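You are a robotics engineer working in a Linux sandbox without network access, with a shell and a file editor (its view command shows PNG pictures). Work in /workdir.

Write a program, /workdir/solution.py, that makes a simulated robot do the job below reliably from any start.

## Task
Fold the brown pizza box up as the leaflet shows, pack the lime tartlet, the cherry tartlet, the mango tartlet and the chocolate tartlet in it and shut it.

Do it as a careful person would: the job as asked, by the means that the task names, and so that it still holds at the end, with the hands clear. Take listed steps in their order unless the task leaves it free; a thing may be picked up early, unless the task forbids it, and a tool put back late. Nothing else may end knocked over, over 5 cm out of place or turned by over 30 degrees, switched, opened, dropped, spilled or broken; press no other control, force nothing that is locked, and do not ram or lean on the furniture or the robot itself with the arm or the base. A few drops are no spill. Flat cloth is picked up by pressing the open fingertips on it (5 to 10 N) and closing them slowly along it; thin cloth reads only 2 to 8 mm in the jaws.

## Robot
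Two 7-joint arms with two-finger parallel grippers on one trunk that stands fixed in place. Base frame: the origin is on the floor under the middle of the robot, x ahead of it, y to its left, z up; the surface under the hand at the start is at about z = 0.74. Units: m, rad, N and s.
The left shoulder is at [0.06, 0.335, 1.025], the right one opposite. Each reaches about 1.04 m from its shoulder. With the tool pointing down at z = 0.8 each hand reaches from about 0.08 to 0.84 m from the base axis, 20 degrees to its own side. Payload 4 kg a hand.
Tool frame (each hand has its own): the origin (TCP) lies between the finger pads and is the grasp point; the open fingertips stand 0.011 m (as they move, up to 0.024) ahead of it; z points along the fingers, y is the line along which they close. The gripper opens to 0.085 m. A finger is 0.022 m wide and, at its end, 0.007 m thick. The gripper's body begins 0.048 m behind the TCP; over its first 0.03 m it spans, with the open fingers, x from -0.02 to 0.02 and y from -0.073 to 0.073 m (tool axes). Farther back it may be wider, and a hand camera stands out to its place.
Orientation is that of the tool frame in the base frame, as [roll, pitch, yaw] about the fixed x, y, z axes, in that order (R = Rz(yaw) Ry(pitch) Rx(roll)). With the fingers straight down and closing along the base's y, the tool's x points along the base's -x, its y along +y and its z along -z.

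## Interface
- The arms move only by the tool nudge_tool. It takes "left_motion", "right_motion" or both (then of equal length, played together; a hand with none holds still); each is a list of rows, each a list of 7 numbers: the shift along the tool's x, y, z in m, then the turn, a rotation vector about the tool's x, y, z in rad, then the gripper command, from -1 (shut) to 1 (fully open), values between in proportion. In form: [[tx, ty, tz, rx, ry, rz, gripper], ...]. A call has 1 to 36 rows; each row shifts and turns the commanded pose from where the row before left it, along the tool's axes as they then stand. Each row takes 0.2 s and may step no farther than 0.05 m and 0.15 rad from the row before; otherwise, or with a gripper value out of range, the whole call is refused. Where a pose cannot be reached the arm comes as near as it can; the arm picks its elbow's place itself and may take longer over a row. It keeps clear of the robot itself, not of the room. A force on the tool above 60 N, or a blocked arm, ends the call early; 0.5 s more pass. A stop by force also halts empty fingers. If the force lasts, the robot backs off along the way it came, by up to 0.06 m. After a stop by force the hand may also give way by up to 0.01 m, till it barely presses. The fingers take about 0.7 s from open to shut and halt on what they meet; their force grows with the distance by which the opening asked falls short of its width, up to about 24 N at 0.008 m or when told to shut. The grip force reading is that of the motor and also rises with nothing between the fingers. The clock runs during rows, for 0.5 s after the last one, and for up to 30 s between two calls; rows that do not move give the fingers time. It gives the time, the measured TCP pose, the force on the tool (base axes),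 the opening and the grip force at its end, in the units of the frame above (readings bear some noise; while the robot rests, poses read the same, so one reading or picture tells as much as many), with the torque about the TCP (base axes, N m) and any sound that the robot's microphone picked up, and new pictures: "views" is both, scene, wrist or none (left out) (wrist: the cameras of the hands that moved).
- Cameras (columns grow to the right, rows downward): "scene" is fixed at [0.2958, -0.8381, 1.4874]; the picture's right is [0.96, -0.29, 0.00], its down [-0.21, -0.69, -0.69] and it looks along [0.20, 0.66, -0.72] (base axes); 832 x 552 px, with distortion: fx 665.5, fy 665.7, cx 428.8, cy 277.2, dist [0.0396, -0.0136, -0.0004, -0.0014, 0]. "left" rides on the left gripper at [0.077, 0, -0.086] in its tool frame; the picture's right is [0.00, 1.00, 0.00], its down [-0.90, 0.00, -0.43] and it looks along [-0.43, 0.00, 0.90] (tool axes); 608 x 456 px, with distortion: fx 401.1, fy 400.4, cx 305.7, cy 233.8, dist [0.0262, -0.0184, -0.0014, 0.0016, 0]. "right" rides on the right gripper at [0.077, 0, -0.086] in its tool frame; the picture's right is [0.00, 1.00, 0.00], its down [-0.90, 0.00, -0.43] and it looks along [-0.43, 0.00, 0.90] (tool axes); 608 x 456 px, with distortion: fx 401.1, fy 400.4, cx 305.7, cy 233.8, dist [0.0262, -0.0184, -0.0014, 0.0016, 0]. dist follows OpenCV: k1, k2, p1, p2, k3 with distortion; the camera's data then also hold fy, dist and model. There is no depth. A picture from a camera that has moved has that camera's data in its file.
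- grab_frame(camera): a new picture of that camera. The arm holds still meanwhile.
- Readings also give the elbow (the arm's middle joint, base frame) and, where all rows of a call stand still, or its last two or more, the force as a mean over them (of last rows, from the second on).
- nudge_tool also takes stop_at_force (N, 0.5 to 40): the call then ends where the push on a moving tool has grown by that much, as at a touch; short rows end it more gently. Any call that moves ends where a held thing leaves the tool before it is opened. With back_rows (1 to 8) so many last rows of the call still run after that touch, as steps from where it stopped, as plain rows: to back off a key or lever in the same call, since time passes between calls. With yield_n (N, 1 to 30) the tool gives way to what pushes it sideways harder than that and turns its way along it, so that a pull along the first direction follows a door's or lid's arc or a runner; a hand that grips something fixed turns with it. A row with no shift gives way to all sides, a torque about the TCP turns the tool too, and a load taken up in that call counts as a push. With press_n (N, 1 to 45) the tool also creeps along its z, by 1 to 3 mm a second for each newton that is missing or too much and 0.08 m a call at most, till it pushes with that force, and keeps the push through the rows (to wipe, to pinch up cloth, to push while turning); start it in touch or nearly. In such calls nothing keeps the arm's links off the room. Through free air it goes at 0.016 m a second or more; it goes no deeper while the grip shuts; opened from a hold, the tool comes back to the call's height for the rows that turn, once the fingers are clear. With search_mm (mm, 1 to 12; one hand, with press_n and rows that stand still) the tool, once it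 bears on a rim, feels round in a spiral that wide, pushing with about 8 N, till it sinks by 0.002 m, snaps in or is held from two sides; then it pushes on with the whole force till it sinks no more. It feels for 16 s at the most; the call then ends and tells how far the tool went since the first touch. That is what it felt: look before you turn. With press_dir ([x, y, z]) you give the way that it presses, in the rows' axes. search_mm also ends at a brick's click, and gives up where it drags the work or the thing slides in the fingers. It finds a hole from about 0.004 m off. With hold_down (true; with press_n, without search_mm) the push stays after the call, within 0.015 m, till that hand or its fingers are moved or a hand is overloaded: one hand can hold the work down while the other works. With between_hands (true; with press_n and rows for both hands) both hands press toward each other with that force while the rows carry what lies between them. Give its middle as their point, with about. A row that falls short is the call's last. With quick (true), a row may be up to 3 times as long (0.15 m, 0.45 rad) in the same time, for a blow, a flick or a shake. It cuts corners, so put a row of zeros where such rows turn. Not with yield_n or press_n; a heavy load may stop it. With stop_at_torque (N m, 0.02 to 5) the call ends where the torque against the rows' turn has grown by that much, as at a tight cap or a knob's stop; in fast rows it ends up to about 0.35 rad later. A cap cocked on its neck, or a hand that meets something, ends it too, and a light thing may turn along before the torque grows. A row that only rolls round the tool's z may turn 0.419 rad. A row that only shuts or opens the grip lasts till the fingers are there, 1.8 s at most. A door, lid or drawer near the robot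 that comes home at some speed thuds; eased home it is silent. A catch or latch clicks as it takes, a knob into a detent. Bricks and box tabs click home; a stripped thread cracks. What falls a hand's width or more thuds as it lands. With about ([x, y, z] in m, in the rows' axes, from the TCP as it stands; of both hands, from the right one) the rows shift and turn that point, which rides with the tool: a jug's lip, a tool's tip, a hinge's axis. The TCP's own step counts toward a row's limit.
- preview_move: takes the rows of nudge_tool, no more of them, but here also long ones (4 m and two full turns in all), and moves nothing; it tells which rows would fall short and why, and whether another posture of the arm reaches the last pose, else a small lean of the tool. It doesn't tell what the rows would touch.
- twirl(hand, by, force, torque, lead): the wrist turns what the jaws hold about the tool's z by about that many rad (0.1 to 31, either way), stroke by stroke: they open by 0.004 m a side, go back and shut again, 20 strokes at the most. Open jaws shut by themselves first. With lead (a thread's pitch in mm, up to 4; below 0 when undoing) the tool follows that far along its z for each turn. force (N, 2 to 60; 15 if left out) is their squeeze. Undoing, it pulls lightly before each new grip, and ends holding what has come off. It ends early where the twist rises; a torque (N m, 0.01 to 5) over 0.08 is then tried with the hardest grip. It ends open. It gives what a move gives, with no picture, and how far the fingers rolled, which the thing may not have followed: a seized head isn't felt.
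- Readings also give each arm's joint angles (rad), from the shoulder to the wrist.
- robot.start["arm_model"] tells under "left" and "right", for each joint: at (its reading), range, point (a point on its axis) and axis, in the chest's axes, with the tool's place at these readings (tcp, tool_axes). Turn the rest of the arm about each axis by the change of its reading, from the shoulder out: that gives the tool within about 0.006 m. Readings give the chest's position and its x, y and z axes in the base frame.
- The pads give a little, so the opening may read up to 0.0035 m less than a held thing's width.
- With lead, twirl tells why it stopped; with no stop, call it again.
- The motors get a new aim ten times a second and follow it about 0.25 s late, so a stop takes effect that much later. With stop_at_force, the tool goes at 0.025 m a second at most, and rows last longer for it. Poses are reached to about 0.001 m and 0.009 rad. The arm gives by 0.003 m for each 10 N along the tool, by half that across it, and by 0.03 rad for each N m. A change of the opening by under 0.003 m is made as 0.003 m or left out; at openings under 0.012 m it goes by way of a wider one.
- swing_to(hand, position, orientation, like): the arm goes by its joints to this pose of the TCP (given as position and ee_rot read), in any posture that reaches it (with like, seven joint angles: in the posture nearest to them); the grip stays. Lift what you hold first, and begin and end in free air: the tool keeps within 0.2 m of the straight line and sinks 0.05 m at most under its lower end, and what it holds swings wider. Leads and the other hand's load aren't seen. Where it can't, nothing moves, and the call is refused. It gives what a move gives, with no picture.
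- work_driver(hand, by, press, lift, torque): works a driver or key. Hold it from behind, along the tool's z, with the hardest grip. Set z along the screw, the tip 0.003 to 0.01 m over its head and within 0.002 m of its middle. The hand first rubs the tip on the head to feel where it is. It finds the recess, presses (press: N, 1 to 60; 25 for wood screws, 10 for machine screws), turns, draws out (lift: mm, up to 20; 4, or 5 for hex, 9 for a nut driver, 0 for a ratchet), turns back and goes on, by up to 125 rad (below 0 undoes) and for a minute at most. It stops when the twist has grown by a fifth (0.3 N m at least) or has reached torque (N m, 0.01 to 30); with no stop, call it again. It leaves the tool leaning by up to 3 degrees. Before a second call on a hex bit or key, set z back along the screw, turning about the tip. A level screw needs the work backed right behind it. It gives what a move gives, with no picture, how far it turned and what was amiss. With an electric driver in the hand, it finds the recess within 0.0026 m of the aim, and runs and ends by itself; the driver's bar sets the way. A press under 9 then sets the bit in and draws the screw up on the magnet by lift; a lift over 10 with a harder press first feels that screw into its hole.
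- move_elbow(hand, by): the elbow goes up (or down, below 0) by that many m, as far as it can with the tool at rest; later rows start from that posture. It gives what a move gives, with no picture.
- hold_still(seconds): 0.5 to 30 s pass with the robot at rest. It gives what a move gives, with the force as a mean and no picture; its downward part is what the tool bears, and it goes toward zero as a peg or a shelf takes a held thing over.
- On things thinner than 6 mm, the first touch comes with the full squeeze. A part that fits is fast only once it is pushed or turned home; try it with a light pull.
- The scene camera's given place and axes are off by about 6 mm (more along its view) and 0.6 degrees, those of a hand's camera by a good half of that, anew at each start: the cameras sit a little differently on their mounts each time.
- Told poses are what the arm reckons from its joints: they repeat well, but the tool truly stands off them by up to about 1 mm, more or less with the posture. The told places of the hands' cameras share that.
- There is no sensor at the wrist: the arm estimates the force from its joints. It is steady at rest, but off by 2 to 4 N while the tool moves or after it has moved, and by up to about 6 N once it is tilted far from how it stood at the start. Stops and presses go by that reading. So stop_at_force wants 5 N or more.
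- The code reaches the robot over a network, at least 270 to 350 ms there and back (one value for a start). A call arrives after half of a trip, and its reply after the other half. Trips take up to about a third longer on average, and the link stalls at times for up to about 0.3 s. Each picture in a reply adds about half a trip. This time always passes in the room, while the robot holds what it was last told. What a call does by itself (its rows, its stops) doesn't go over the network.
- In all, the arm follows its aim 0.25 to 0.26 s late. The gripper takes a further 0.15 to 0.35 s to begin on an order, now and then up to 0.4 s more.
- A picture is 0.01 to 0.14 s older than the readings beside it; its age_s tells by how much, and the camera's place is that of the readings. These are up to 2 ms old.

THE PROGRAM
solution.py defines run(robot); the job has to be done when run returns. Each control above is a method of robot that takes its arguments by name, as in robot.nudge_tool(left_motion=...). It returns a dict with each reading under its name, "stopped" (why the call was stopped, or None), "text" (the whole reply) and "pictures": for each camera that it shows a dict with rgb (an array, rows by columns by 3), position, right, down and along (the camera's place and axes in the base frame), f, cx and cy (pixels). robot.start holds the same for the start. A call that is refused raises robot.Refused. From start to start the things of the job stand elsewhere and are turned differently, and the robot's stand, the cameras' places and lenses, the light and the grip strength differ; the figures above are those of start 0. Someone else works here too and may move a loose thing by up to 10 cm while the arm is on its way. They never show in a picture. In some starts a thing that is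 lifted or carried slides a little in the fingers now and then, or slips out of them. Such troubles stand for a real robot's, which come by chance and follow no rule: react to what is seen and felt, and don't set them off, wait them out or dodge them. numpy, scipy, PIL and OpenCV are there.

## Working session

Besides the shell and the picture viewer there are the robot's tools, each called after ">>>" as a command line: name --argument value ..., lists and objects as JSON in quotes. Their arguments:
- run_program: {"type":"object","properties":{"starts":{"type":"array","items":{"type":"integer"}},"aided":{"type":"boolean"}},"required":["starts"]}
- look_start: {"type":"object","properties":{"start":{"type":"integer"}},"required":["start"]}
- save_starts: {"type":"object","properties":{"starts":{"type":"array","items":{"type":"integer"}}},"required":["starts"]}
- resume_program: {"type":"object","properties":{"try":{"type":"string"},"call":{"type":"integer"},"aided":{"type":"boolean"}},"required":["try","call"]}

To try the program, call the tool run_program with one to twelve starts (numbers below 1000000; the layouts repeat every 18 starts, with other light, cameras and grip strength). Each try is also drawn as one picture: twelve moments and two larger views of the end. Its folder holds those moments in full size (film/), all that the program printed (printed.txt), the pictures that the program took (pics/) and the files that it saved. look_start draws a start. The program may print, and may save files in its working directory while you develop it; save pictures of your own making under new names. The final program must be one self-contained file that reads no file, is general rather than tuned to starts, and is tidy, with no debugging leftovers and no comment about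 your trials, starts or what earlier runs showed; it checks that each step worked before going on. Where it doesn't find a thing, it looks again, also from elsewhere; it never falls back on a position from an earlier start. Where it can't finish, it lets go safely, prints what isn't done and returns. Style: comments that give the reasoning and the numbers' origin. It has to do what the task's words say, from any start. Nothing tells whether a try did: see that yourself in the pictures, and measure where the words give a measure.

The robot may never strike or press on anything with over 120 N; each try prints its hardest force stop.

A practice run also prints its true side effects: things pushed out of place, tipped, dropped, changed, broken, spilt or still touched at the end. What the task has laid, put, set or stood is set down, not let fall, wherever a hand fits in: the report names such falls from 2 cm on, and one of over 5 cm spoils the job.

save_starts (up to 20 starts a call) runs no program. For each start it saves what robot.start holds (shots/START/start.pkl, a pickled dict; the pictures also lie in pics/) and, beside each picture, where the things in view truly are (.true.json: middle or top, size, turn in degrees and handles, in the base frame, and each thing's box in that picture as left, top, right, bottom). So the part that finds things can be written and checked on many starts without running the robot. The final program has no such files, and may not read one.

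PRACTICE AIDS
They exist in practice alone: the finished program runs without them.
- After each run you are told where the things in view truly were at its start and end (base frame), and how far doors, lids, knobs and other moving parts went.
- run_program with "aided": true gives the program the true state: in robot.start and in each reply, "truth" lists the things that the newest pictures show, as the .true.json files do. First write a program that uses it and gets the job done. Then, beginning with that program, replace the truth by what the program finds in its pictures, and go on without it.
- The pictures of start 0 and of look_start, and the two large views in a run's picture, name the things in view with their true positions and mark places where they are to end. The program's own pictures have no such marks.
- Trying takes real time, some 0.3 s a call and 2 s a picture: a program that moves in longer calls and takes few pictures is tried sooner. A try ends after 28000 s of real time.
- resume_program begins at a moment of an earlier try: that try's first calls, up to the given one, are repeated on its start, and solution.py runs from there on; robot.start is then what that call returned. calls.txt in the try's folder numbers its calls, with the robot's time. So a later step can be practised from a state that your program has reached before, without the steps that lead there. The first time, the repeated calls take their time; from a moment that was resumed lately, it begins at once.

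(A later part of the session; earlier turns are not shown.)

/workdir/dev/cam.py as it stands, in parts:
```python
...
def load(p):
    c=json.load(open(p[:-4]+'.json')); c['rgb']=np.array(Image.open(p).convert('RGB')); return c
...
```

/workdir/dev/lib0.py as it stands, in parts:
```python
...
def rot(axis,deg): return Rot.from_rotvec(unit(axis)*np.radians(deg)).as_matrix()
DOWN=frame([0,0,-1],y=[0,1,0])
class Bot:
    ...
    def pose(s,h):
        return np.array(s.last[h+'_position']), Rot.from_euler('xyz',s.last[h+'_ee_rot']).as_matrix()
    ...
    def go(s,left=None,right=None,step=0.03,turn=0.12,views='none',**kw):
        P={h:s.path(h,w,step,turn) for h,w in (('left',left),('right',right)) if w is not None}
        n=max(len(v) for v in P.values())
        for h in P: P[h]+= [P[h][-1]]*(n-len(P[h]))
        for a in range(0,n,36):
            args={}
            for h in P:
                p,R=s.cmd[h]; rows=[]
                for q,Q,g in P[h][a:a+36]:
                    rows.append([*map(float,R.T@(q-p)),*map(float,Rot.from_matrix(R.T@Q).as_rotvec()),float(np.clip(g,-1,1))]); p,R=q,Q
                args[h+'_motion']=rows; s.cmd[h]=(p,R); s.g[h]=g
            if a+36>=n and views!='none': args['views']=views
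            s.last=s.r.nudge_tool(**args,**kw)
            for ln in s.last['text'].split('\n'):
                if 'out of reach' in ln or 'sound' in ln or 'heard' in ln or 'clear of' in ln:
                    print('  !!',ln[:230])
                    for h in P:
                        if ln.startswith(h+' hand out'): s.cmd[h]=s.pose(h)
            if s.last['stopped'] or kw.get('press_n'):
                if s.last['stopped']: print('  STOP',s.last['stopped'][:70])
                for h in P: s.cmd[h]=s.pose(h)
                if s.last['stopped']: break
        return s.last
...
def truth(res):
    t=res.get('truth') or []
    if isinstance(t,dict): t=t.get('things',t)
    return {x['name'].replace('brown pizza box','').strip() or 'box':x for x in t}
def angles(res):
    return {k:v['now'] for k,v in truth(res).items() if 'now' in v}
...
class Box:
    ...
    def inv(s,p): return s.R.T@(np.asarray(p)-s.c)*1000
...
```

>>> run_program --starts '[1]' --aided true

```text
start 1: the program ran to its end; ended at 41 s after 27 calls; force stops 0; side effects: pie box is still touched; picture: runs/017_start1/film.png
truly, at the start (base frame, m): brown pizza box middle [0.507, -0.097, 0.741], turned 6.0 degrees; lime tartlet middle [0.431, 0.328, 0.755], turned 153.0 degrees; brown pizza box inside top [0.507, -0.095, 0.743], turned 6.0 degrees; cherry tartlet middle [0.34, -0.35, 0.755], turned 63.0 degrees; mango tartlet middle [0.617, 0.35, 0.755], turned -73.0 degrees; chocolate tartlet middle [0.653, -0.421, 0.755], turned 80.0 degrees; brown pizza box front wall middle [0.52, -0.215, 0.741], turned to -0.0 degrees (shut 90.0, open 0.0); brown pizza box wall top middle [0.522, -0.239, 0.741], turned to 0.0 degrees (shut 90.0, open 0.0); brown pizza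 box inner wall middle [0.525, -0.264, 0.741], turned to 0.0 degrees (shut 90.0, open 0.0); brown pizza box left front ear middle [0.407, -0.228, 0.741], turned to -0.0 degrees (shut 90.0, open 0.0); brown pizza box right front ear middle [0.632, -0.205, 0.741], turned to -0.0 degrees (shut 90.0, open 0.0); brown pizza box left side middle [0.395, -0.109, 0.741], turned to 0.0 degrees (shut 90.0, open 0.0); brown pizza box right side middle [0.62, -0.085, 0.741], turned to 0.0 degrees (shut 90.0, open 0.0); brown pizza box lid middle [0.483, 0.133, 0.741], turned to 0.0 degrees (shut 90.0, open 0.0); brown pizza box left lid wing middle [0.38, 0.125, 0.741], turned to 0.0 degrees (shut 90.0, open 0.0); brown pizza box lid flap middle [0.472, 0.241, 0.741], turned to 0.0 degrees (shut 90.0, open 0.0)
truly, at the end (base frame, m): brown pizza box middle [0.512, -0.099, 0.741], turned 6.0 degrees; lime tartlet middle [0.431, 0.328, 0.755], turned 153.0 degrees; brown pizza box inside top [0.512, -0.098, 0.743], turned 6.0 degrees; cherry tartlet middle [0.34, -0.35, 0.755], turned 63.0 degrees; mango tartlet middle [0.617, 0.35, 0.755], turned -73.0 degrees; chocolate tartlet middle [0.653, -0.421, 0.755], turned 80.0 degrees; brown pizza box left side middle [0.399, -0.111, 0.742], turned to 1.2 degrees (shut 90.0, open 0.0); brown pizza box right side middle [0.625, -0.088, 0.742], turned to 0.1 degrees (shut 90.0, open 0.0); brown pizza box back wall middle [0.5, 0.018, 0.741], turned to 0.1 degrees (shut 90.0, open 0.0); brown pizza box front wall middle [0.524, -0.217, 0.741], turned to 0.0 degrees (shut 90.0, open 0.0); brown pizza box left back ear middle [0.388, 0.006, 0.742], turned to 0.1 degrees (shut 90.0, open 0.0); brown pizza box left front ear middle [0.412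, -0.231, 0.742], turned to 0.0 degrees (shut 90.0, open 0.0); brown pizza box wall top middle [0.527, -0.242, 0.742], turned to -0.0 degrees (shut 90.0, open 0.0); brown pizza box right back ear middle [0.612, 0.029, 0.742], turned to 0.1 degrees (shut 90.0, open 0.0); brown pizza box right front ear middle [0.637, -0.207, 0.742], turned to -0.0 degrees (shut 90.0, open 0.0); brown pizza box inner wall middle [0.529, -0.266, 0.742], turned to -0.0 degrees (shut 90.0, open 0.0)
truly, parts that move: brown pizza box front wall turns from 90 (shut) to 0 (open) degrees: -0 at the start, -0 to -0 on the way, 0 at the end; brown pizza box wall top turns from 90 (shut) to 0 (open) degrees: 0 at the start, 0 to 0 on the way, -0 at the end; brown pizza box inner wall turns from 90 (shut) to 0 (open) degrees: 0 at the start, 0 to 0 on the way, -0 at the end; brown pizza box left front ear turns from 90 (shut) to 0 (open) degrees: -0 at the start, -0 to -0 on the way, 0 at the end; brown pizza box right front ear turns from 90 (shut) to 0 (open) degrees: -0 at the start, -0 to -0 on the way, -0 at the end; brown pizza box left side turns from 90 (shut) to 0 (open) degrees: 0 at the start, 0 to 1.4 on the way, 1.2 at the end; brown pizza box right side turns from 90 (shut) to 0 (open) degrees: 0 at the start, 0 to 0.1 on the way, 0.1 at the end; brown pizza box lid turns from 90 (shut) to 0 (open) degrees: 0 at the start, 0 to 0 on the way, 0 at the end
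down [-152.6    0.4   24.7] [-0.6  0.4  0.6] [ 0.1 -1.  -0.6] L [ 0.2  0.1 25.7] [-6.6 11.1 25.2]
pushed [-142.7   -0.7   24.4] [-4.7 -0.7  0.3] [-8.2 -1.2  2.2] L [ 2.4 -2.  26. ] [-1.8  5.8 24.4]
y2 [-142.4    0.4   24.1] [-4.4 -1.6  0. ] [-7.1 -3.   1.5] L [ 2.6 -2.1 26. ] [-1.6  6.  24.2]
y4 [-142.3    1.7   23.9] [-4.3 -2.3 -0.2] [-7.3 -4.   2.8] L [ 2.8 -2.1 26. ] [-1.2  5.7 24.1]
y8 [-142.1    6.    23.8] [-4.1 -2.  -0.3] [-5.8 -4.9  2.2] L [ 3.1 -2.  25.9] [-1.   5.5 23.9]
y4 [-142.     5.8   23.8] [-4.   1.8 -0.3] [-4.6 -0.   0.9] L [ 3.2 -2.1 25.9] [-0.9  5.4 23.9]
y0 [-141.5    1.5   23.7] [-3.5  1.5 -0.4] [-5.3  2.1  1.1] L [ 3.8 -2.5 25.9] [-1.   5.2 22.5]
y-4 [-141.1   -2.8   24. ] [-3.1  1.2 -0.1] [-5.5  1.5  0. ] L [ 3.8 -2.6 25.9] [-0.7  4.9 22.5]
y-8 [-141.4   -6.1   24.2] [-3.4  1.9  0.1] [-6.2  2.4  0.3] L [ 3.9 -2.7 25.9] [-0.5  5.1 22.4]
y0 [-141.2   -1.2   23.9] [-3.2 -1.2 -0.2] [-5.7 -4.   1.6] L [ 4.  -2.7 25.9] [-0.5  4.9 22.4]
z0.8 [-141.1   -1.2   23.9] [-3.1 -1.2 -0.7] [-5.6 -3.8  1.6] L [ 4.  -2.7 25.9] [-0.4  4.8 22.5]
     0.1
z1.4 [-141.1   -1.    24.1] [-3.1 -1.  -1.1] [-4.7 -2.8 -0.2] L [ 4.  -2.7 25.9] [-0.5  4.7 22.4]
     0.3
z2.0 [-141.    -0.3   25.4] [-3.  -0.3 -0.4] [-5.3 -1.7 -0.9] L [ 4.1 -2.7 25.9] [-0.6  4.9 22.4]
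     1.1
z2.6 [-141.    -0.3   25.4] [-3.  -0.3 -1. ] [-5.  -1.7 -1.1] L [ 4.1 -2.7 25.9] [-0.4  4.7 22.6]
     1.1
z3.2 [-140.7    0.7   26.6] [-2.7  0.7 -0.4] [-5.7 -0.3 -0.1] L [ 4.1 -2.8 25.9] [-0.5  5.  22.3]
     1.3
z3.8 [-140.6    0.4   26.9] [-2.6  0.4 -0.7] [-5.4 -0.4 -0.5] L [ 4.2 -2.9 25.9] [-0.3  4.6 22.1]
     1.3
z4.4 [-140.7    0.2   26.9] [-2.7  0.2 -1.3] [-5.3 -0.5 -0.6] L [ 4.2 -2.9 25.9] [-0.3  4.8 22.2]
     1.3
z5.0 [-138.7    0.4   28.8] [-0.7  0.4  0. ] [-0.5  0.3 -0.7] L [ 4.2 -2.9 25.9] [-0.2  4.8 22.3]
     1.2
```

```bash
cd /workdir/dev
python3 - <<'EOF'
s=open('lib0.py').read()
s=s.replace("""            for ln in s.last""","""            open('log.jsonl','a').write(json.dumps({**{k:v for k,v in s.last.items() if k not in('pictures','text','truth')},'cmd':{h:[s.cmd[h][0].tolist(),s.cmd[h][1].tolist()] for h in s.cmd}},default=str)+'\\n')
            for ln in s.last""")
open('lib0.py','w').write(s)
EOF
cat > e6.py <<'EOF'
def run(robot):
    b=Bot(robot); B=Box(truth(robot.start)); TIP=23.8
    RL=B.R@rot([0,0,1],180)@DOWN; RR=B.R@DOWN
    def rep(tag):
        p=B.inv(b.pose('right')[0]); c=B.inv(b.cmd['right'][0]); F=B.R.T@np.array(b.last['right_ft_force'])
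        print(tag,np.round(p,1),np.round(p-c,1),np.round(F,1), 'L',np.round(B.inv(b.pose('left')[0]),1),np.round(B.R.T@np.array(b.last['left_ft_force']),1), angles(b.r.grab_frame(camera='right')).get('left side'))
    r=b.go(left=[(B(10,100,220),B.R@rot([0,0,1],90)@DOWN,0.0),(B(0,0,120),RL),(B(0,0,36),)],right=[(B(-152,0,120),RR,0.0),(B(-152,0,TIP+8),)])
    r=b.go(left=[(B(0,0,26.3),),(B(-8,7,26.3-16),),(None,)],right=[(B(-152,0,TIP-0.3),)],step=0.003); rep('down')
    for k,(x,top) in enumerate([(-141,2.2),(-139,3.5),(-138,6),(-137,10)]):
        b.go(right=[(B(-149,0,TIP-0.8),),(B(x,0,TIP-0.8),),(None,),(None,)],step=0.003); rep('pushed')
        for z in np.linspace(0,top,4)[1:]:
            b.go(right=[(B(x+z*z/86,0,TIP+z),),(None,)],step=0.001); rep(f'  z{z:.1f}')
        b.go(right=[(B(-149,0,TIP+top),)],step=0.003); rep('off')
EOF
cat lib0.py e6.py > ../solution.py
```

```text
(no output)
```

>>> run_program --starts '[1]' --aided true

```text
start 1: the program ran to its end; ended at 56 s after 43 calls; force stops 0; side effects: pie box is still touched; picture: runs/018_start1/film.png
truly, at the start (base frame, m): brown pizza box middle [0.507, -0.097, 0.741], turned 6.0 degrees; lime tartlet middle [0.431, 0.328, 0.755], turned 153.0 degrees; brown pizza box inside top [0.507, -0.095, 0.743], turned 6.0 degrees; cherry tartlet middle [0.34, -0.35, 0.755], turned 63.0 degrees; mango tartlet middle [0.617, 0.35, 0.755], turned -73.0 degrees; chocolate tartlet middle [0.653, -0.421, 0.755], turned 80.0 degrees; brown pizza box front wall middle [0.52, -0.215, 0.741], turned to -0.0 degrees (shut 90.0, open 0.0); brown pizza box wall top middle [0.522, -0.239, 0.741], turned to 0.0 degrees (shut 90.0, open 0.0); brown pizza box inner wall middle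 [0.525, -0.264, 0.741], turned to 0.0 degrees (shut 90.0, open 0.0); brown pizza box left front ear middle [0.407, -0.228, 0.741], turned to -0.0 degrees (shut 90.0, open 0.0); brown pizza box right front ear middle [0.632, -0.205, 0.741], turned to -0.0 degrees (shut 90.0, open 0.0); brown pizza box left side middle [0.395, -0.109, 0.741], turned to 0.0 degrees (shut 90.0, open 0.0); brown pizza box right side middle [0.62, -0.085, 0.741], turned to 0.0 degrees (shut 90.0, open 0.0); brown pizza box lid middle [0.483, 0.133, 0.741], turned to 0.0 degrees (shut 90.0, open 0.0); brown pizza box left lid wing middle [0.38, 0.125, 0.741], turned to 0.0 degrees (shut 90.0, open 0.0); brown pizza box lid flap middle [0.472, 0.241, 0.741], turned to 0.0 degrees (shut 90.0, open 0.0)
truly, at the end (base frame, m): brown pizza box middle [0.508, -0.096, 0.741], turned 6.0 degrees; lime tartlet middle [0.431, 0.328, 0.755], turned 153.0 degrees; brown pizza box inside top [0.508, -0.095, 0.743], turned 6.0 degrees; cherry tartlet middle [0.34, -0.35, 0.755], turned 63.0 degrees; mango tartlet middle [0.617, 0.35, 0.755], turned -73.0 degrees; chocolate tartlet middle [0.653, -0.421, 0.755], turned 80.0 degrees; brown pizza box left side middle [0.396, -0.108, 0.742], turned to 0.4 degrees (shut 90.0, open 0.0); brown pizza box right side middle [0.621, -0.084, 0.741], turned to 0.0 degrees (shut 90.0, open 0.0); brown pizza box back wall middle [0.495, 0.021, 0.741], turned to 0.0 degrees (shut 90.0, open 0.0); brown pizza box front wall middle [0.521, -0.214, 0.741], turned to 0.0 degrees (shut 90.0, open 0.0); brown pizza box left back ear middle [0.383, 0.009, 0.742], turned to 0.0 degrees (shut 90.0, open 0.0); brown pizza box left front ear middle [0.408, -0.228, 0.742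], turned to -0.0 degrees (shut 90.0, open 0.0); brown pizza box wall top middle [0.523, -0.239, 0.742], turned to -0.0 degrees (shut 90.0, open 0.0); brown pizza box right back ear middle [0.608, 0.033, 0.742], turned to 0.0 degrees (shut 90.0, open 0.0); brown pizza box right front ear middle [0.633, -0.204, 0.742], turned to -0.0 degrees (shut 90.0, open 0.0); brown pizza box inner wall middle [0.526, -0.263, 0.742], turned to -0.0 degrees (shut 90.0, open 0.0)
truly, parts that move: brown pizza box front wall turns from 90 (shut) to 0 (open) degrees: -0 at the start, -0 to -0 on the way, 0 at the end; brown pizza box wall top turns from 90 (shut) to 0 (open) degrees: 0 at the start, 0 to 0 on the way, -0 at the end; brown pizza box inner wall turns from 90 (shut) to 0 (open) degrees: 0 at the start, 0 to 0 on the way, -0 at the end; brown pizza box left front ear turns from 90 (shut) to 0 (open) degrees: -0 at the start, -0 to -0 on the way, -0 at the end; brown pizza box right front ear turns from 90 (shut) to 0 (open) degrees: -0 at the start, -0 to -0 on the way, -0 at the end; brown pizza box left side turns from 90 (shut) to 0 (open) degrees: 0 at the start, 0 to 9 on the way, 0.4 at the end; brown pizza box right side turns from 90 (shut) to 0 (open) degrees: 0 at the start, 0 to 0 on the way, 0 at the end; brown pizza box lid turns from 90 (shut) to 0 (open) degrees: 0 at the start, 0 to 0 on the way, 0 at the end
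down [-152.5   -0.5   23.8] [-0.5 -0.5  0.3] [ 0.2 -1.  -0.5] L [-0.8  1.4 25.9] [ 6.7 -2.5 14.8] 0.0
pushed [-145.4    0.1   24. ] [-4.4  0.1  1. ] [-9.5 -1.1  4.1] L [-0.8  1.5 25.9] [ 6.6 -2.7 14.7] 0.0
  z0.7 [-145.3    0.1   24.1] [-4.3  0.1 -0.4] [-8.6 -0.7 -0.5] L [-0.8  1.5 25.9] [ 6.6 -2.5 14.9] 0.1
  z1.5 [-145.3    0.1   24.1] [-4.3  0.1 -1.2] [-8.3 -0.8 -0.4] L [-0.8  1.5 25.9] [ 6.8 -2.5 14.9] 0.1
  z2.2 [-145.3   -0.    24.4] [-4.4 -0.  -1.6] [-7.7 -0.2 -1.4] L [-0.8  1.5 25.9] [ 6.6 -2.5 14.8] 0.9
off [-148.9   -0.1   25.9] [ 0.1 -0.1 -0.1] [-0.6 -0.3 -0.5] L [-0.8  1.5 25.9] [ 6.4 -2.3 15. ] 1.3
pushed [-145.2   -0.    23.9] [-6.2 -0.   0.9] [-12.2  -0.    6.5] L [-0.9  1.6 25.9] [ 6.7 -2.5 14.6] 1.2
  z1.2 [-145.1   -0.    24. ] [-6.1 -0.  -1. ] [-11.2   0.6   1.7] L [-0.8  1.6 25.9] [ 6.5 -2.4 14.9] 1.3
  z2.3 [-145.1   -0.    24.2] [-6.2 -0.  -1.9] [-10.6   0.7  -0.1] L [-0.8  1.6 25.9] [ 6.7 -2.5 14.9] 1.6
  z3.5 [-145.1   -0.    25.1] [-6.2 -0.  -2.2] [-10.5   0.4  -0.8] L [-0.8  1.6 25.9] [ 6.6 -2.3 14.8] 3.0
off [-149.    -0.    27.2] [-0.  -0.  -0.1] [ 0.2 -0.2  0. ] L [-0.8  1.7 25.9] [ 6.2 -2.3 15. ] 1.3
pushed [-145.1   -0.    23.9] [-7.1 -0.   0.9] [-14.   -0.2   6.3] L [-0.9  1.7 25.9] [ 6.6 -2.1 14.7] 1.2
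  z2.0 [-145.    -0.    24.1] [-7.  -0.  -1.7] [-12.5   0.6  -1.1] L [-0.8  1.7 25.9] [ 6.7 -2.2 14.8] 1.4
  z4.0 [-145.     0.2   25.2] [-7.2  0.2 -2.6] [-11.9   0.9  -2.4] L [-0.7  1.8 25.9] [ 6.8 -2.2 14.8] 3.1
  z6.0 [-144.6    0.    27.2] [-7.   0.  -2.6] [-10.8   1.8  -2.3] L [-0.6  1.9 25.9] [ 6.8 -2.2 14.8] 5.4
off [-149.4   -0.1   30.4] [-0.4 -0.1  0.6] [ 0.3 -0.8 -1.5] L [-0.6  1.9 25.9] [ 6.9 -2.1 14.8] 0.9
pushed [-145.1    0.2   24.1] [-8.1  0.2  1.1] [-13.6  -1.1   7.1] L [-0.7  1.9 25.9] [ 6.9 -2.  14.8] 0.8
  z3.3 [-144.8    0.2   24.8] [-7.9  0.2 -2.3] [-11.8   0.2  -1.2] L [-0.5  1.6 26. ] [ 6.8 -1.9 14.9] 1.9
  z6.7 [-144.5    0.1   28.1] [-8.   0.1 -2.4] [-11.3   0.8  -1.8] L [-0.5  1.6 26. ] [ 6.8 -1.9 14.8] 5.8
  z10.0 [-143.6   -0.1   30.5] [-7.8 -0.1 -3.3] [-13.2   1.1  -3.4] L [-0.1  1.6 26. ] [ 7.2 -2.1 14.7] 9.0
off [-148.8    0.2   33.6] [ 0.2  0.2 -0.2] [-0.1 -0.5  0.1] L [-0.   1.7 26. ] [ 7.1 -1.9 15. ] 0.4
```

```bash
cd /workdir; ls dev runs; cat dev/lib0.py
```

```text
dev:
cam.py
e1.py
e2.py
e3.py
e4.py
e5.py
e6.py
kin.py
lib0.py
mont.py

runs:
002_start11
003_start1
004_start1
005_start1
006_start1
007_start1
008_start1
009_start1
010_start1
011_start6
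012_start6
013_start6
014_start1
015_start1
016_start1
017_start1
018_start1
import numpy as np, cv2, json
from scipy.spatial.transform import Rotation as Rot
np.set_printoptions(precision=4, suppress=True, linewidth=160)
def unit(v):
    v=np.asarray(v,float); return v/np.linalg.norm(v)
def frame(z, y=None, x=None):
    z=unit(z)
    if y is not None:
        y=np.asarray(y,float); y=unit(y-z*(y@z)); x=np.cross(y,z)
    else:
        x=np.asarray(x,float); x=unit(x-z*(x@z)); y=np.cross(z,x)
    return np.column_stack([x,y,z])
def rot(axis,deg): return Rot.from_rotvec(unit(axis)*np.radians(deg)).as_matrix()
DOWN=frame([0,0,-1],y=[0,1,0])
class Bot:
    def __init__(s,robot):
        s.r=robot; s.last=robot.start; s.cmd={}; s.g={}
        for h in ('left','right'):
            s.cmd[h]=s.pose(h); s.g[h]=float(np.clip(s.last[h+'_finger_gap']/0.0425-1,-1,1))
    def pose(s,h):
        return np.array(s.last[h+'_position']), Rot.from_euler('xyz',s.last[h+'_ee_rot']).as_matrix()
    def path(s,h,wps,step=0.03,turn=0.12):
        p,R=s.cmd[h]; g=s.g[h]; out=[]
        for w in wps:
            q=np.asarray(w[0],float) if w[0] is not None else p
            Q=w[1] if len(w)>1 and w[1] is not None else R
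            g=(w[2]/0.0425-1) if len(w)>2 and w[2] is not None else g
            rv=Rot.from_matrix(R.T@Q).as_rotvec()
            n=max(1,int(np.ceil(max(np.linalg.norm(q-p)/step,np.linalg.norm(rv)/turn))))
            for i in range(1,n+1): out.append((p+(q-p)*i/n,R@Rot.from_rotvec(rv*i/n).as_matrix(),g))
            p,R=q,Q
        return out
    def go(s,left=None,right=None,step=0.03,turn=0.12,views='none',**kw):
        P={h:s.path(h,w,step,turn) for h,w in (('left',left),('right',right)) if w is not None}
        n=max(len(v) for v in P.values())
        for h in P: P[h]+= [P[h][-1]]*(n-len(P[h]))
        for a in range(0,n,36):
            args={}
            for h in P:
                p,R=s.cmd[h]; rows=[]
                for q,Q,g in P[h][a:a+36]:
                    rows.append([*map(float,R.T@(q-p)),*map(float,Rot.from_matrix(R.T@Q).as_rotvec()),float(np.clip(g,-1,1))]); p,R=q,Q
                args[h+'_motion']=rows; s.cmd[h]=(p,R); s.g[h]=g
            if a+36>=n and views!='none': args['views']=views
            s.last=s.r.nudge_tool(**args,**kw)
            open('log.jsonl','a').write(json.dumps({**{k:v for k,v in s.last.items() if k not in('pictures','text','truth')},'cmd':{h:[s.cmd[h][0].tolist(),s.cmd[h][1].tolist()] for h in s.cmd}},default=str)+'\n')
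            for ln in s.last['text'].split('\n'):
                if 'out of reach' in ln or 'sound' in ln or 'heard' in ln or 'clear of' in ln:
                    print('  !!',ln[:230])
                    for h in P:
                        if ln.startswith(h+' hand out'): s.cmd[h]=s.pose(h)
            if s.last['stopped'] or kw.get('press_n'):
                if s.last['stopped']: print('  STOP',s.last['stopped'][:70])
                for h in P: s.cmd[h]=s.pose(h)
                if s.last['stopped']: break
        return s.last
    def rep(s,tag=''):
        o=tag
        for h in ('left','right'):
            p,R=s.pose(h); c,C=s.cmd[h]
            o+=f" | {h[0]} p{p} e{np.round((p-c)*1000,1)} a{np.degrees(np.linalg.norm(Rot.from_matrix(C.T@R).as_rotvec())):.1f} F{s.last[h+'_ft_force']} gap{s.last[h+'_finger_gap']}"
        print(o)
def truth(res):
    t=res.get('truth') or []
    if isinstance(t,dict): t=t.get('things',t)
    return {x['name'].replace('brown pizza box','').strip() or 'box':x for x in t}
def angles(res):
    return {k:v['now'] for k,v in truth(res).items() if 'now' in v}
CAMR=np.column_stack([[0,1,0],[-0.9025,0,-0.4307],[-0.4307,0,0.9025]]); CAMP=np.array([0.077,0,-0.086])
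def look_pose(eye,target,down):
    al=unit(np.asarray(target,float)-eye); d=np.asarray(down,float); d=unit(d-al*(d@al)); r=np.cross(d,al)
    R=np.column_stack([r,d,al])@CAMR.T; u,_,vt=np.linalg.svd(R); R=u@vt
    return np.asarray(eye)-R@CAMP,R
Z0=0.74
class Box:
    def __init__(s,T):
        s.c=np.array(T['box']['centre']); s.c[2]=Z0
        a=np.radians(T['box']['yaw']); s.R=rot([0,0,1],np.degrees(a)); s.ex,s.ey,s.ez=s.R.T
    def __call__(s,x,y,z): return s.c+s.R@np.array([x,y,z])/1000
    def inv(s,p): return s.R.T@(np.asarray(p)-s.c)*1000
def show(b,tag,cam='scene'):
    r=b.r.grab_frame(camera=cam); T=truth(r)
    print(tag,{k:v['now'] for k,v in T.items() if 'now' in v and abs(v['now'])>0.4}, T['box']['centre'] if 'box' in T else None, T['box']['yaw'] if 'box' in T else None)
    return r
```

```bash
cd /workdir; cat dev/e6.py; cat dev/kin.py; cat dev/cam.py; cat dev/mont.py; ls start0/pics
```

```text
def run(robot):
    b=Bot(robot); B=Box(truth(robot.start)); TIP=23.8
    RL=B.R@rot([0,0,1],180)@DOWN; RR=B.R@DOWN
    def rep(tag):
        p=B.inv(b.pose('right')[0]); c=B.inv(b.cmd['right'][0]); F=B.R.T@np.array(b.last['right_ft_force'])
        print(tag,np.round(p,1),np.round(p-c,1),np.round(F,1), 'L',np.round(B.inv(b.pose('left')[0]),1),np.round(B.R.T@np.array(b.last['left_ft_force']),1), angles(b.r.grab_frame(camera='right')).get('left side'))
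    r=b.go(left=[(B(10,100,220),B.R@rot([0,0,1],90)@DOWN,0.0),(B(0,0,120),RL),(B(0,0,36),)],right=[(B(-152,0,120),RR,0.0),(B(-152,0,TIP+8),)])
    r=b.go(left=[(B(0,0,26.3),),(B(-8,7,26.3-16),),(None,)],right=[(B(-152,0,TIP-0.3),)],step=0.003); rep('down')
    for k,(x,top) in enumerate([(-141,2.2),(-139,3.5),(-138,6),(-137,10)]):
        b.go(right=[(B(-149,0,TIP-0.8),),(B(x,0,TIP-0.8),),(None,),(None,)],step=0.003); rep('pushed')
        for z in np.linspace(0,top,4)[1:]:
            b.go(right=[(B(x+z*z/86,0,TIP+z),),(None,)],step=0.001); rep(f'  z{z:.1f}')
        b.go(right=[(B(-149,0,TIP+top),)],step=0.003); rep('off')
import numpy as np,pickle
from scipy.spatial.transform import Rotation as Rot
def rodr(a,t):
    K=np.array([[0,-a[2],a[1]],[a[2],0,-a[0]],[-a[1],a[0],0]]); return np.eye(3)+np.sin(t)*K+(1-np.cos(t))*K@K
class Arm:
    def __init__(s,start,h):
        m=start['arm_model'][h]; s.at=np.array(m['at']); s.lim=np.array(m['range'])
        C=np.array(start['chest position']); s.pt=np.array(m['point'])+C; s.ax=np.array(m['axis']); s.ax/=np.linalg.norm(s.ax,axis=1)[:,None]
        s.tcp=np.array(m['tcp'])+C; s.R0=Rot.from_matrix(np.array(m['tool_axes']).T).as_matrix()
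    def fk(s,q):
        R=np.eye(3); t=np.zeros(3); P=[];A=[]
        for p,a,d in zip(s.pt,s.ax,q-s.at):
            P.append(R@p+t); A.append(R@a); Q=rodr(a,d); t=t+R@(p-Q@p); R=R@Q
        return R@s.tcp+t,R@s.R0,np.array(P),np.array(A)
    def ik(s,p,R,q,n=60,margin=0.0):
        q=np.array(q,float)
        for i in range(n):
            c,C,P,A=s.fk(q); e=np.r_[p-c,0.3*Rot.from_matrix(R@C.T).as_rotvec()]
            if np.linalg.norm(e)<1e-4: break
            J=np.vstack([np.cross(A,c-P).T,0.3*A.T]); free=np.ones(7,bool)
            for k in range(2):
                dq=(J*free).T@np.linalg.solve((J*free)@(J*free).T+1e-4*np.eye(6),e)
                bad=((q<=s.lim[:,0]+margin)&(dq<0))|((q>=s.lim[:,1]-margin)&(dq>0))
                if not bad.any(): break
                free&=~bad
            q=np.clip(q+dq*min(1,0.3/np.abs(dq).max()),s.lim[:,0]+margin,s.lim[:,1]-margin)
        return q,np.linalg.norm(e)
import json,numpy as np,cv2
from PIL import Image
def load(p):
    c=json.load(open(p[:-4]+'.json')); c['rgb']=np.array(Image.open(p).convert('RGB')); return c
def proj(c,P):
    P=np.asarray(P,float); d=P-np.array(c['position'])
    z=d@np.array(c['along']); x=d@np.array(c['right'])/z; y=d@np.array(c['down'])/z
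    k1,k2,p1,p2,k3=c['dist']; r2=x*x+y*y; f=1+k1*r2+k2*r2*r2
    return np.stack([c['f']*(x*f+2*p1*x*y+p2*(r2+2*x*x))+c['cx'],c['fy']*(y*f+p1*(r2+2*y*y)+2*p2*x*y)+c['cy']],-1)
def ortho(c,o,ex,ey,xr,yr,res):
    xs=np.arange(xr[0],xr[1],res); ys=np.arange(yr[0],yr[1],res)
    X,Y=np.meshgrid(xs,ys); P=np.array(o)+X[...,None]*np.array(ex)+Y[...,None]*np.array(ey)
    uv=proj(c,P).astype(np.float32)
    return cv2.remap(c['rgb'],uv[...,0],uv[...,1],cv2.INTER_CUBIC)
import sys,glob
from PIL import Image, ImageDraw
# usage: mont.py out cols scale files...
out,cols,sc=sys.argv[1],int(sys.argv[2]),float(sys.argv[3]); fs=sys.argv[4:]
ims=[Image.open(f).convert('RGB') for f in fs]
W=int(max(i.width for i in ims)*sc);H=int(max(i.height for i in ims)*sc)
im=Image.new('RGB',(W*cols,H*((len(fs)+cols-1)//cols)))
for i,(f,a) in enumerate(zip(fs,ims)):
    a=a.resize((int(a.width*sc),int(a.height*sc)),Image.LANCZOS); ImageDraw.Draw(a).text((3,3),f.split('/')[-1],fill=(255,255,0))
    im.paste(a,((i%cols)*W,(i//cols)*H))
im.save(out)
000_left.json
000_left.png
000_right.json
000_right.png
000_scene.json
000_scene.png
```

View /workdir/start0/pics/000_scene.png

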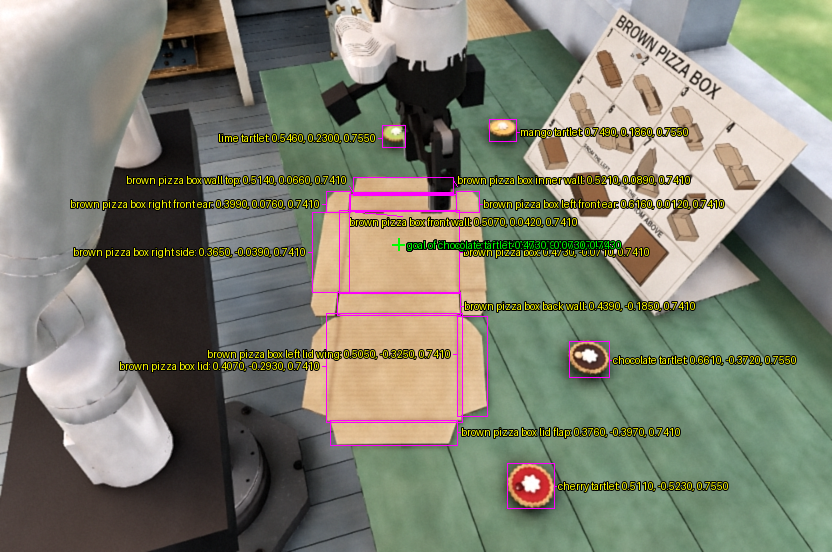

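```bash
cd /workdir; cat runs/018_start1/printed.txt; ls runs/018_start1 runs/018_start1/film; python3 -c "
import json
d=json.load(open('shots/1/pics/000_scene.true.json'))
print(json.dumps(d)[:6000])"
```

```text
down [-152.5   -0.5   23.8] [-0.5 -0.5  0.3] [ 0.2 -1.  -0.5] L [-0.8  1.4 25.9] [ 6.7 -2.5 14.8] 0.0
pushed [-145.4    0.1   24. ] [-4.4  0.1  1. ] [-9.5 -1.1  4.1] L [-0.8  1.5 25.9] [ 6.6 -2.7 14.7] 0.0
  z0.7 [-145.3    0.1   24.1] [-4.3  0.1 -0.4] [-8.6 -0.7 -0.5] L [-0.8  1.5 25.9] [ 6.6 -2.5 14.9] 0.1
  z1.5 [-145.3    0.1   24.1] [-4.3  0.1 -1.2] [-8.3 -0.8 -0.4] L [-0.8  1.5 25.9] [ 6.8 -2.5 14.9] 0.1
  z2.2 [-145.3   -0.    24.4] [-4.4 -0.  -1.6] [-7.7 -0.2 -1.4] L [-0.8  1.5 25.9] [ 6.6 -2.5 14.8] 0.9
off [-148.9   -0.1   25.9] [ 0.1 -0.1 -0.1] [-0.6 -0.3 -0.5] L [-0.8  1.5 25.9] [ 6.4 -2.3 15. ] 1.3
pushed [-145.2   -0.    23.9] [-6.2 -0.   0.9] [-12.2  -0.    6.5] L [-0.9  1.6 25.9] [ 6.7 -2.5 14.6] 1.2
  z1.2 [-145.1   -0.    24. ] [-6.1 -0.  -1. ] [-11.2   0.6   1.7] L [-0.8  1.6 25.9] [ 6.5 -2.4 14.9] 1.3
  z2.3 [-145.1   -0.    24.2] [-6.2 -0.  -1.9] [-10.6   0.7  -0.1] L [-0.8  1.6 25.9] [ 6.7 -2.5 14.9] 1.6
  z3.5 [-145.1   -0.    25.1] [-6.2 -0.  -2.2] [-10.5   0.4  -0.8] L [-0.8  1.6 25.9] [ 6.6 -2.3 14.8] 3.0
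off [-149.    -0.    27.2] [-0.  -0.  -0.1] [ 0.2 -0.2  0. ] L [-0.8  1.7 25.9] [ 6.2 -2.3 15. ] 1.3
pushed [-145.1   -0.    23.9] [-7.1 -0.   0.9] [-14.   -0.2   6.3] L [-0.9  1.7 25.9] [ 6.6 -2.1 14.7] 1.2
  z2.0 [-145.    -0.    24.1] [-7.  -0.  -1.7] [-12.5   0.6  -1.1] L [-0.8  1.7 25.9] [ 6.7 -2.2 14.8] 1.4
  z4.0 [-145.     0.2   25.2] [-7.2  0.2 -2.6] [-11.9   0.9  -2.4] L [-0.7  1.8 25.9] [ 6.8 -2.2 14.8] 3.1
  z6.0 [-144.6    0.    27.2] [-7.   0.  -2.6] [-10.8   1.8  -2.3] L [-0.6  1.9 25.9] [ 6.8 -2.2 14.8] 5.4
off [-149.4   -0.1   30.4] [-0.4 -0.1  0.6] [ 0.3 -0.8 -1.5] L [-0.6  1.9 25.9] [ 6.9 -2.1 14.8] 0.9
pushed [-145.1    0.2   24.1] [-8.1  0.2  1.1] [-13.6  -1.1   7.1] L [-0.7  1.9 25.9] [ 6.9 -2.  14.8] 0.8
  z3.3 [-144.8    0.2   24.8] [-7.9  0.2 -2.3] [-11.8   0.2  -1.2] L [-0.5  1.6 26. ] [ 6.8 -1.9 14.9] 1.9
  z6.7 [-144.5    0.1   28.1] [-8.   0.1 -2.4] [-11.3   0.8  -1.8] L [-0.5  1.6 26. ] [ 6.8 -1.9 14.8] 5.8
  z10.0 [-143.6   -0.1   30.5] [-7.8 -0.1 -3.3] [-13.2   1.1  -3.4] L [-0.1  1.6 26. ] [ 7.2 -2.1 14.7] 9.0
off [-148.8    0.2   33.6] [ 0.2  0.2 -0.2] [-0.1 -0.5  0.1] L [-0.   1.7 26. ] [ 7.1 -1.9 15. ] 0.4
runs/018_start1:
calls.txt
film
film.png
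log.jsonl
pics
printed.txt
solution.py

runs/018_start1/film:
00_0s.png
01_7s.png
02_13s.png
03_18s.png
04_23s.png
05_29s.png
06_29s.png
07_34s.png
08_40s.png
09_46s.png
10_51s.png
11_56s.png
{"time_s": 0.0, "things": [{"name": "brown pizza box", "centre": [0.507, -0.097, 0.741], "size": [0.183, 0.193, 0.003], "yaw": 6.0, "tilt": 0, "foot_top_z": [0.74, 0.743], "box": [385, 219, 559, 345]}, {"name": "lime tartlet", "centre": [0.431, 0.328, 0.755], "size": [0.054, 0.054, 0.03], "yaw": 153.0, "tilt": 0, "foot_top_z": [0.74, 0.77], "box": [337, 106, 368, 131]}, {"name": "brown pizza box inside", "top": [0.507, -0.095, 0.743], "size": [0.156, 0.156], "yaw": 6.0}, {"name": "cherry tartlet", "centre": [0.34, -0.35, 0.755], "size": [0.054, 0.054, 0.03], "yaw": 63.0, "tilt": 0, "foot_top_z": [0.74, 0.77], "box": [376, 429, 425, 474]}, {"name": "mango tartlet", "centre": [0.617, 0.35, 0.755], "size": [0.054, 0.054, 0.03], "yaw": -73.0, "tilt": 0, "foot_top_z": [0.74, 0.77], "box": [434, 87, 451, 108]}, {"name": "chocolate tartlet", "centre": [0.653, -0.421, 0.755], "size": [0.054, 0.054, 0.03], "yaw": 80.0, "tilt": 0, "foot_top_z": [0.74, 0.77], "box": [654, 415, 704, 460]}, {"name": "brown pizza box front wall", "centre": [0.52, -0.215, 0.741], "moves": "turns", "axis": [-0.99, -0.1, 0.0], "pivot": [0.517, -0.193, 0.741], "now": -0.0, "shut_open": [90.0, 0.0], "box": [435, 305, 576, 371]}, {"name": "brown pizza box wall top", "centre": [0.522, -0.239, 0.741], "moves": "turns", "axis": [-0.99, -0.1, 0.0], "pivot": [0.522, -0.236, 0.741], "now": 0.0, "shut_open": [90.0, 0.0], "box": [451, 328, 575, 372]}, {"name": "brown pizza box inner wall", "centre": [0.525, -0.264, 0.741], "handles": [[0.526, -0.277, 0.741]], "moves": "turns", "axis": [-0.99, -0.1, 0.0], "pivot": [0.523, -0.243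, 0.741], "now": 0.0, "shut_open": [90.0, 0.0], "box": [452, 331, 589, 398]}, {"name": "brown pizza box left front ear", "centre": [0.407, -0.228, 0.741], "handles": [[0.418, -0.248, 0.741]], "moves": "turns", "axis": [-0.99, -0.1, 0.0], "pivot": [0.404, -0.202, 0.741], "now": -0.0, "shut_open": [90.0, 0.0], "box": [406, 343, 449, 383]}, {"name": "brown pizza box right front ear", "centre": [0.632, -0.205, 0.741], "handles": [[0.63, -0.226, 0.741]], "moves": "turns", "axis": [-0.99, -0.1, 0.0], "pivot": [0.63, -0.178, 0.741], "now": -0.0, "shut_open": [90.0, 0.0], "box": [560, 295, 598, 333]}, {"name": "brown pizza box left side", "centre": [0.395, -0.109, 0.741], "moves": "turns", "axis": [-0.1, 0.99, 0.0], "pivot": [0.416, -0.107, 0.741], "now": 0.0, "shut_open": [90.0, 0.0], "box": [358, 252, 435, 353]}, {"name": "brown pizza box right side", "centre": [0.62, -0.085, 0.741], "moves": "turns", "axis": [0.1, -0.99, 0.0], "pivot": [0.598, -0.088, 0.741], "now": 0.0, "shut_open": [90.0, 0.0], "box": [498, 217, 585, 304]}, {"name": "brown pizza box lid", "centre": [0.483, 0.133, 0.741], "moves": "turns", "axis": [0.99, 0.1, 0.0], "pivot": [0.493, 0.042, 0.741], "now": 0.0, "shut_open": [90.0, 0.0], "box": [342, 144, 482, 231]}, {"name": "brown pizza box left lid wing", "centre": [0.38, 0.125, 0.741], "handles": [[0.369, 0.133, 0.741]], "moves": "turns", "axis": [-0.1, 0.99, 0.0], "pivot": [0.397, 0.124, 0.741], "now": 0.0, "shut_open": [90.0, 0.0], "box": [326, 166, 377, 231]}, {"name": "brown pizza box lid flap", "centre": [0.472, 0.241, 0.741], "handles": [[0.471, 0.251, 0.741]], "moves": "turns", "axis": [0.99, 0.1, 0.0], "pivot": [0.474, 0.224, 0.741], "now": 0.0, "shut_open": [90.0, 0.0], "box": [345, 132, 426, 163]}]}
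```

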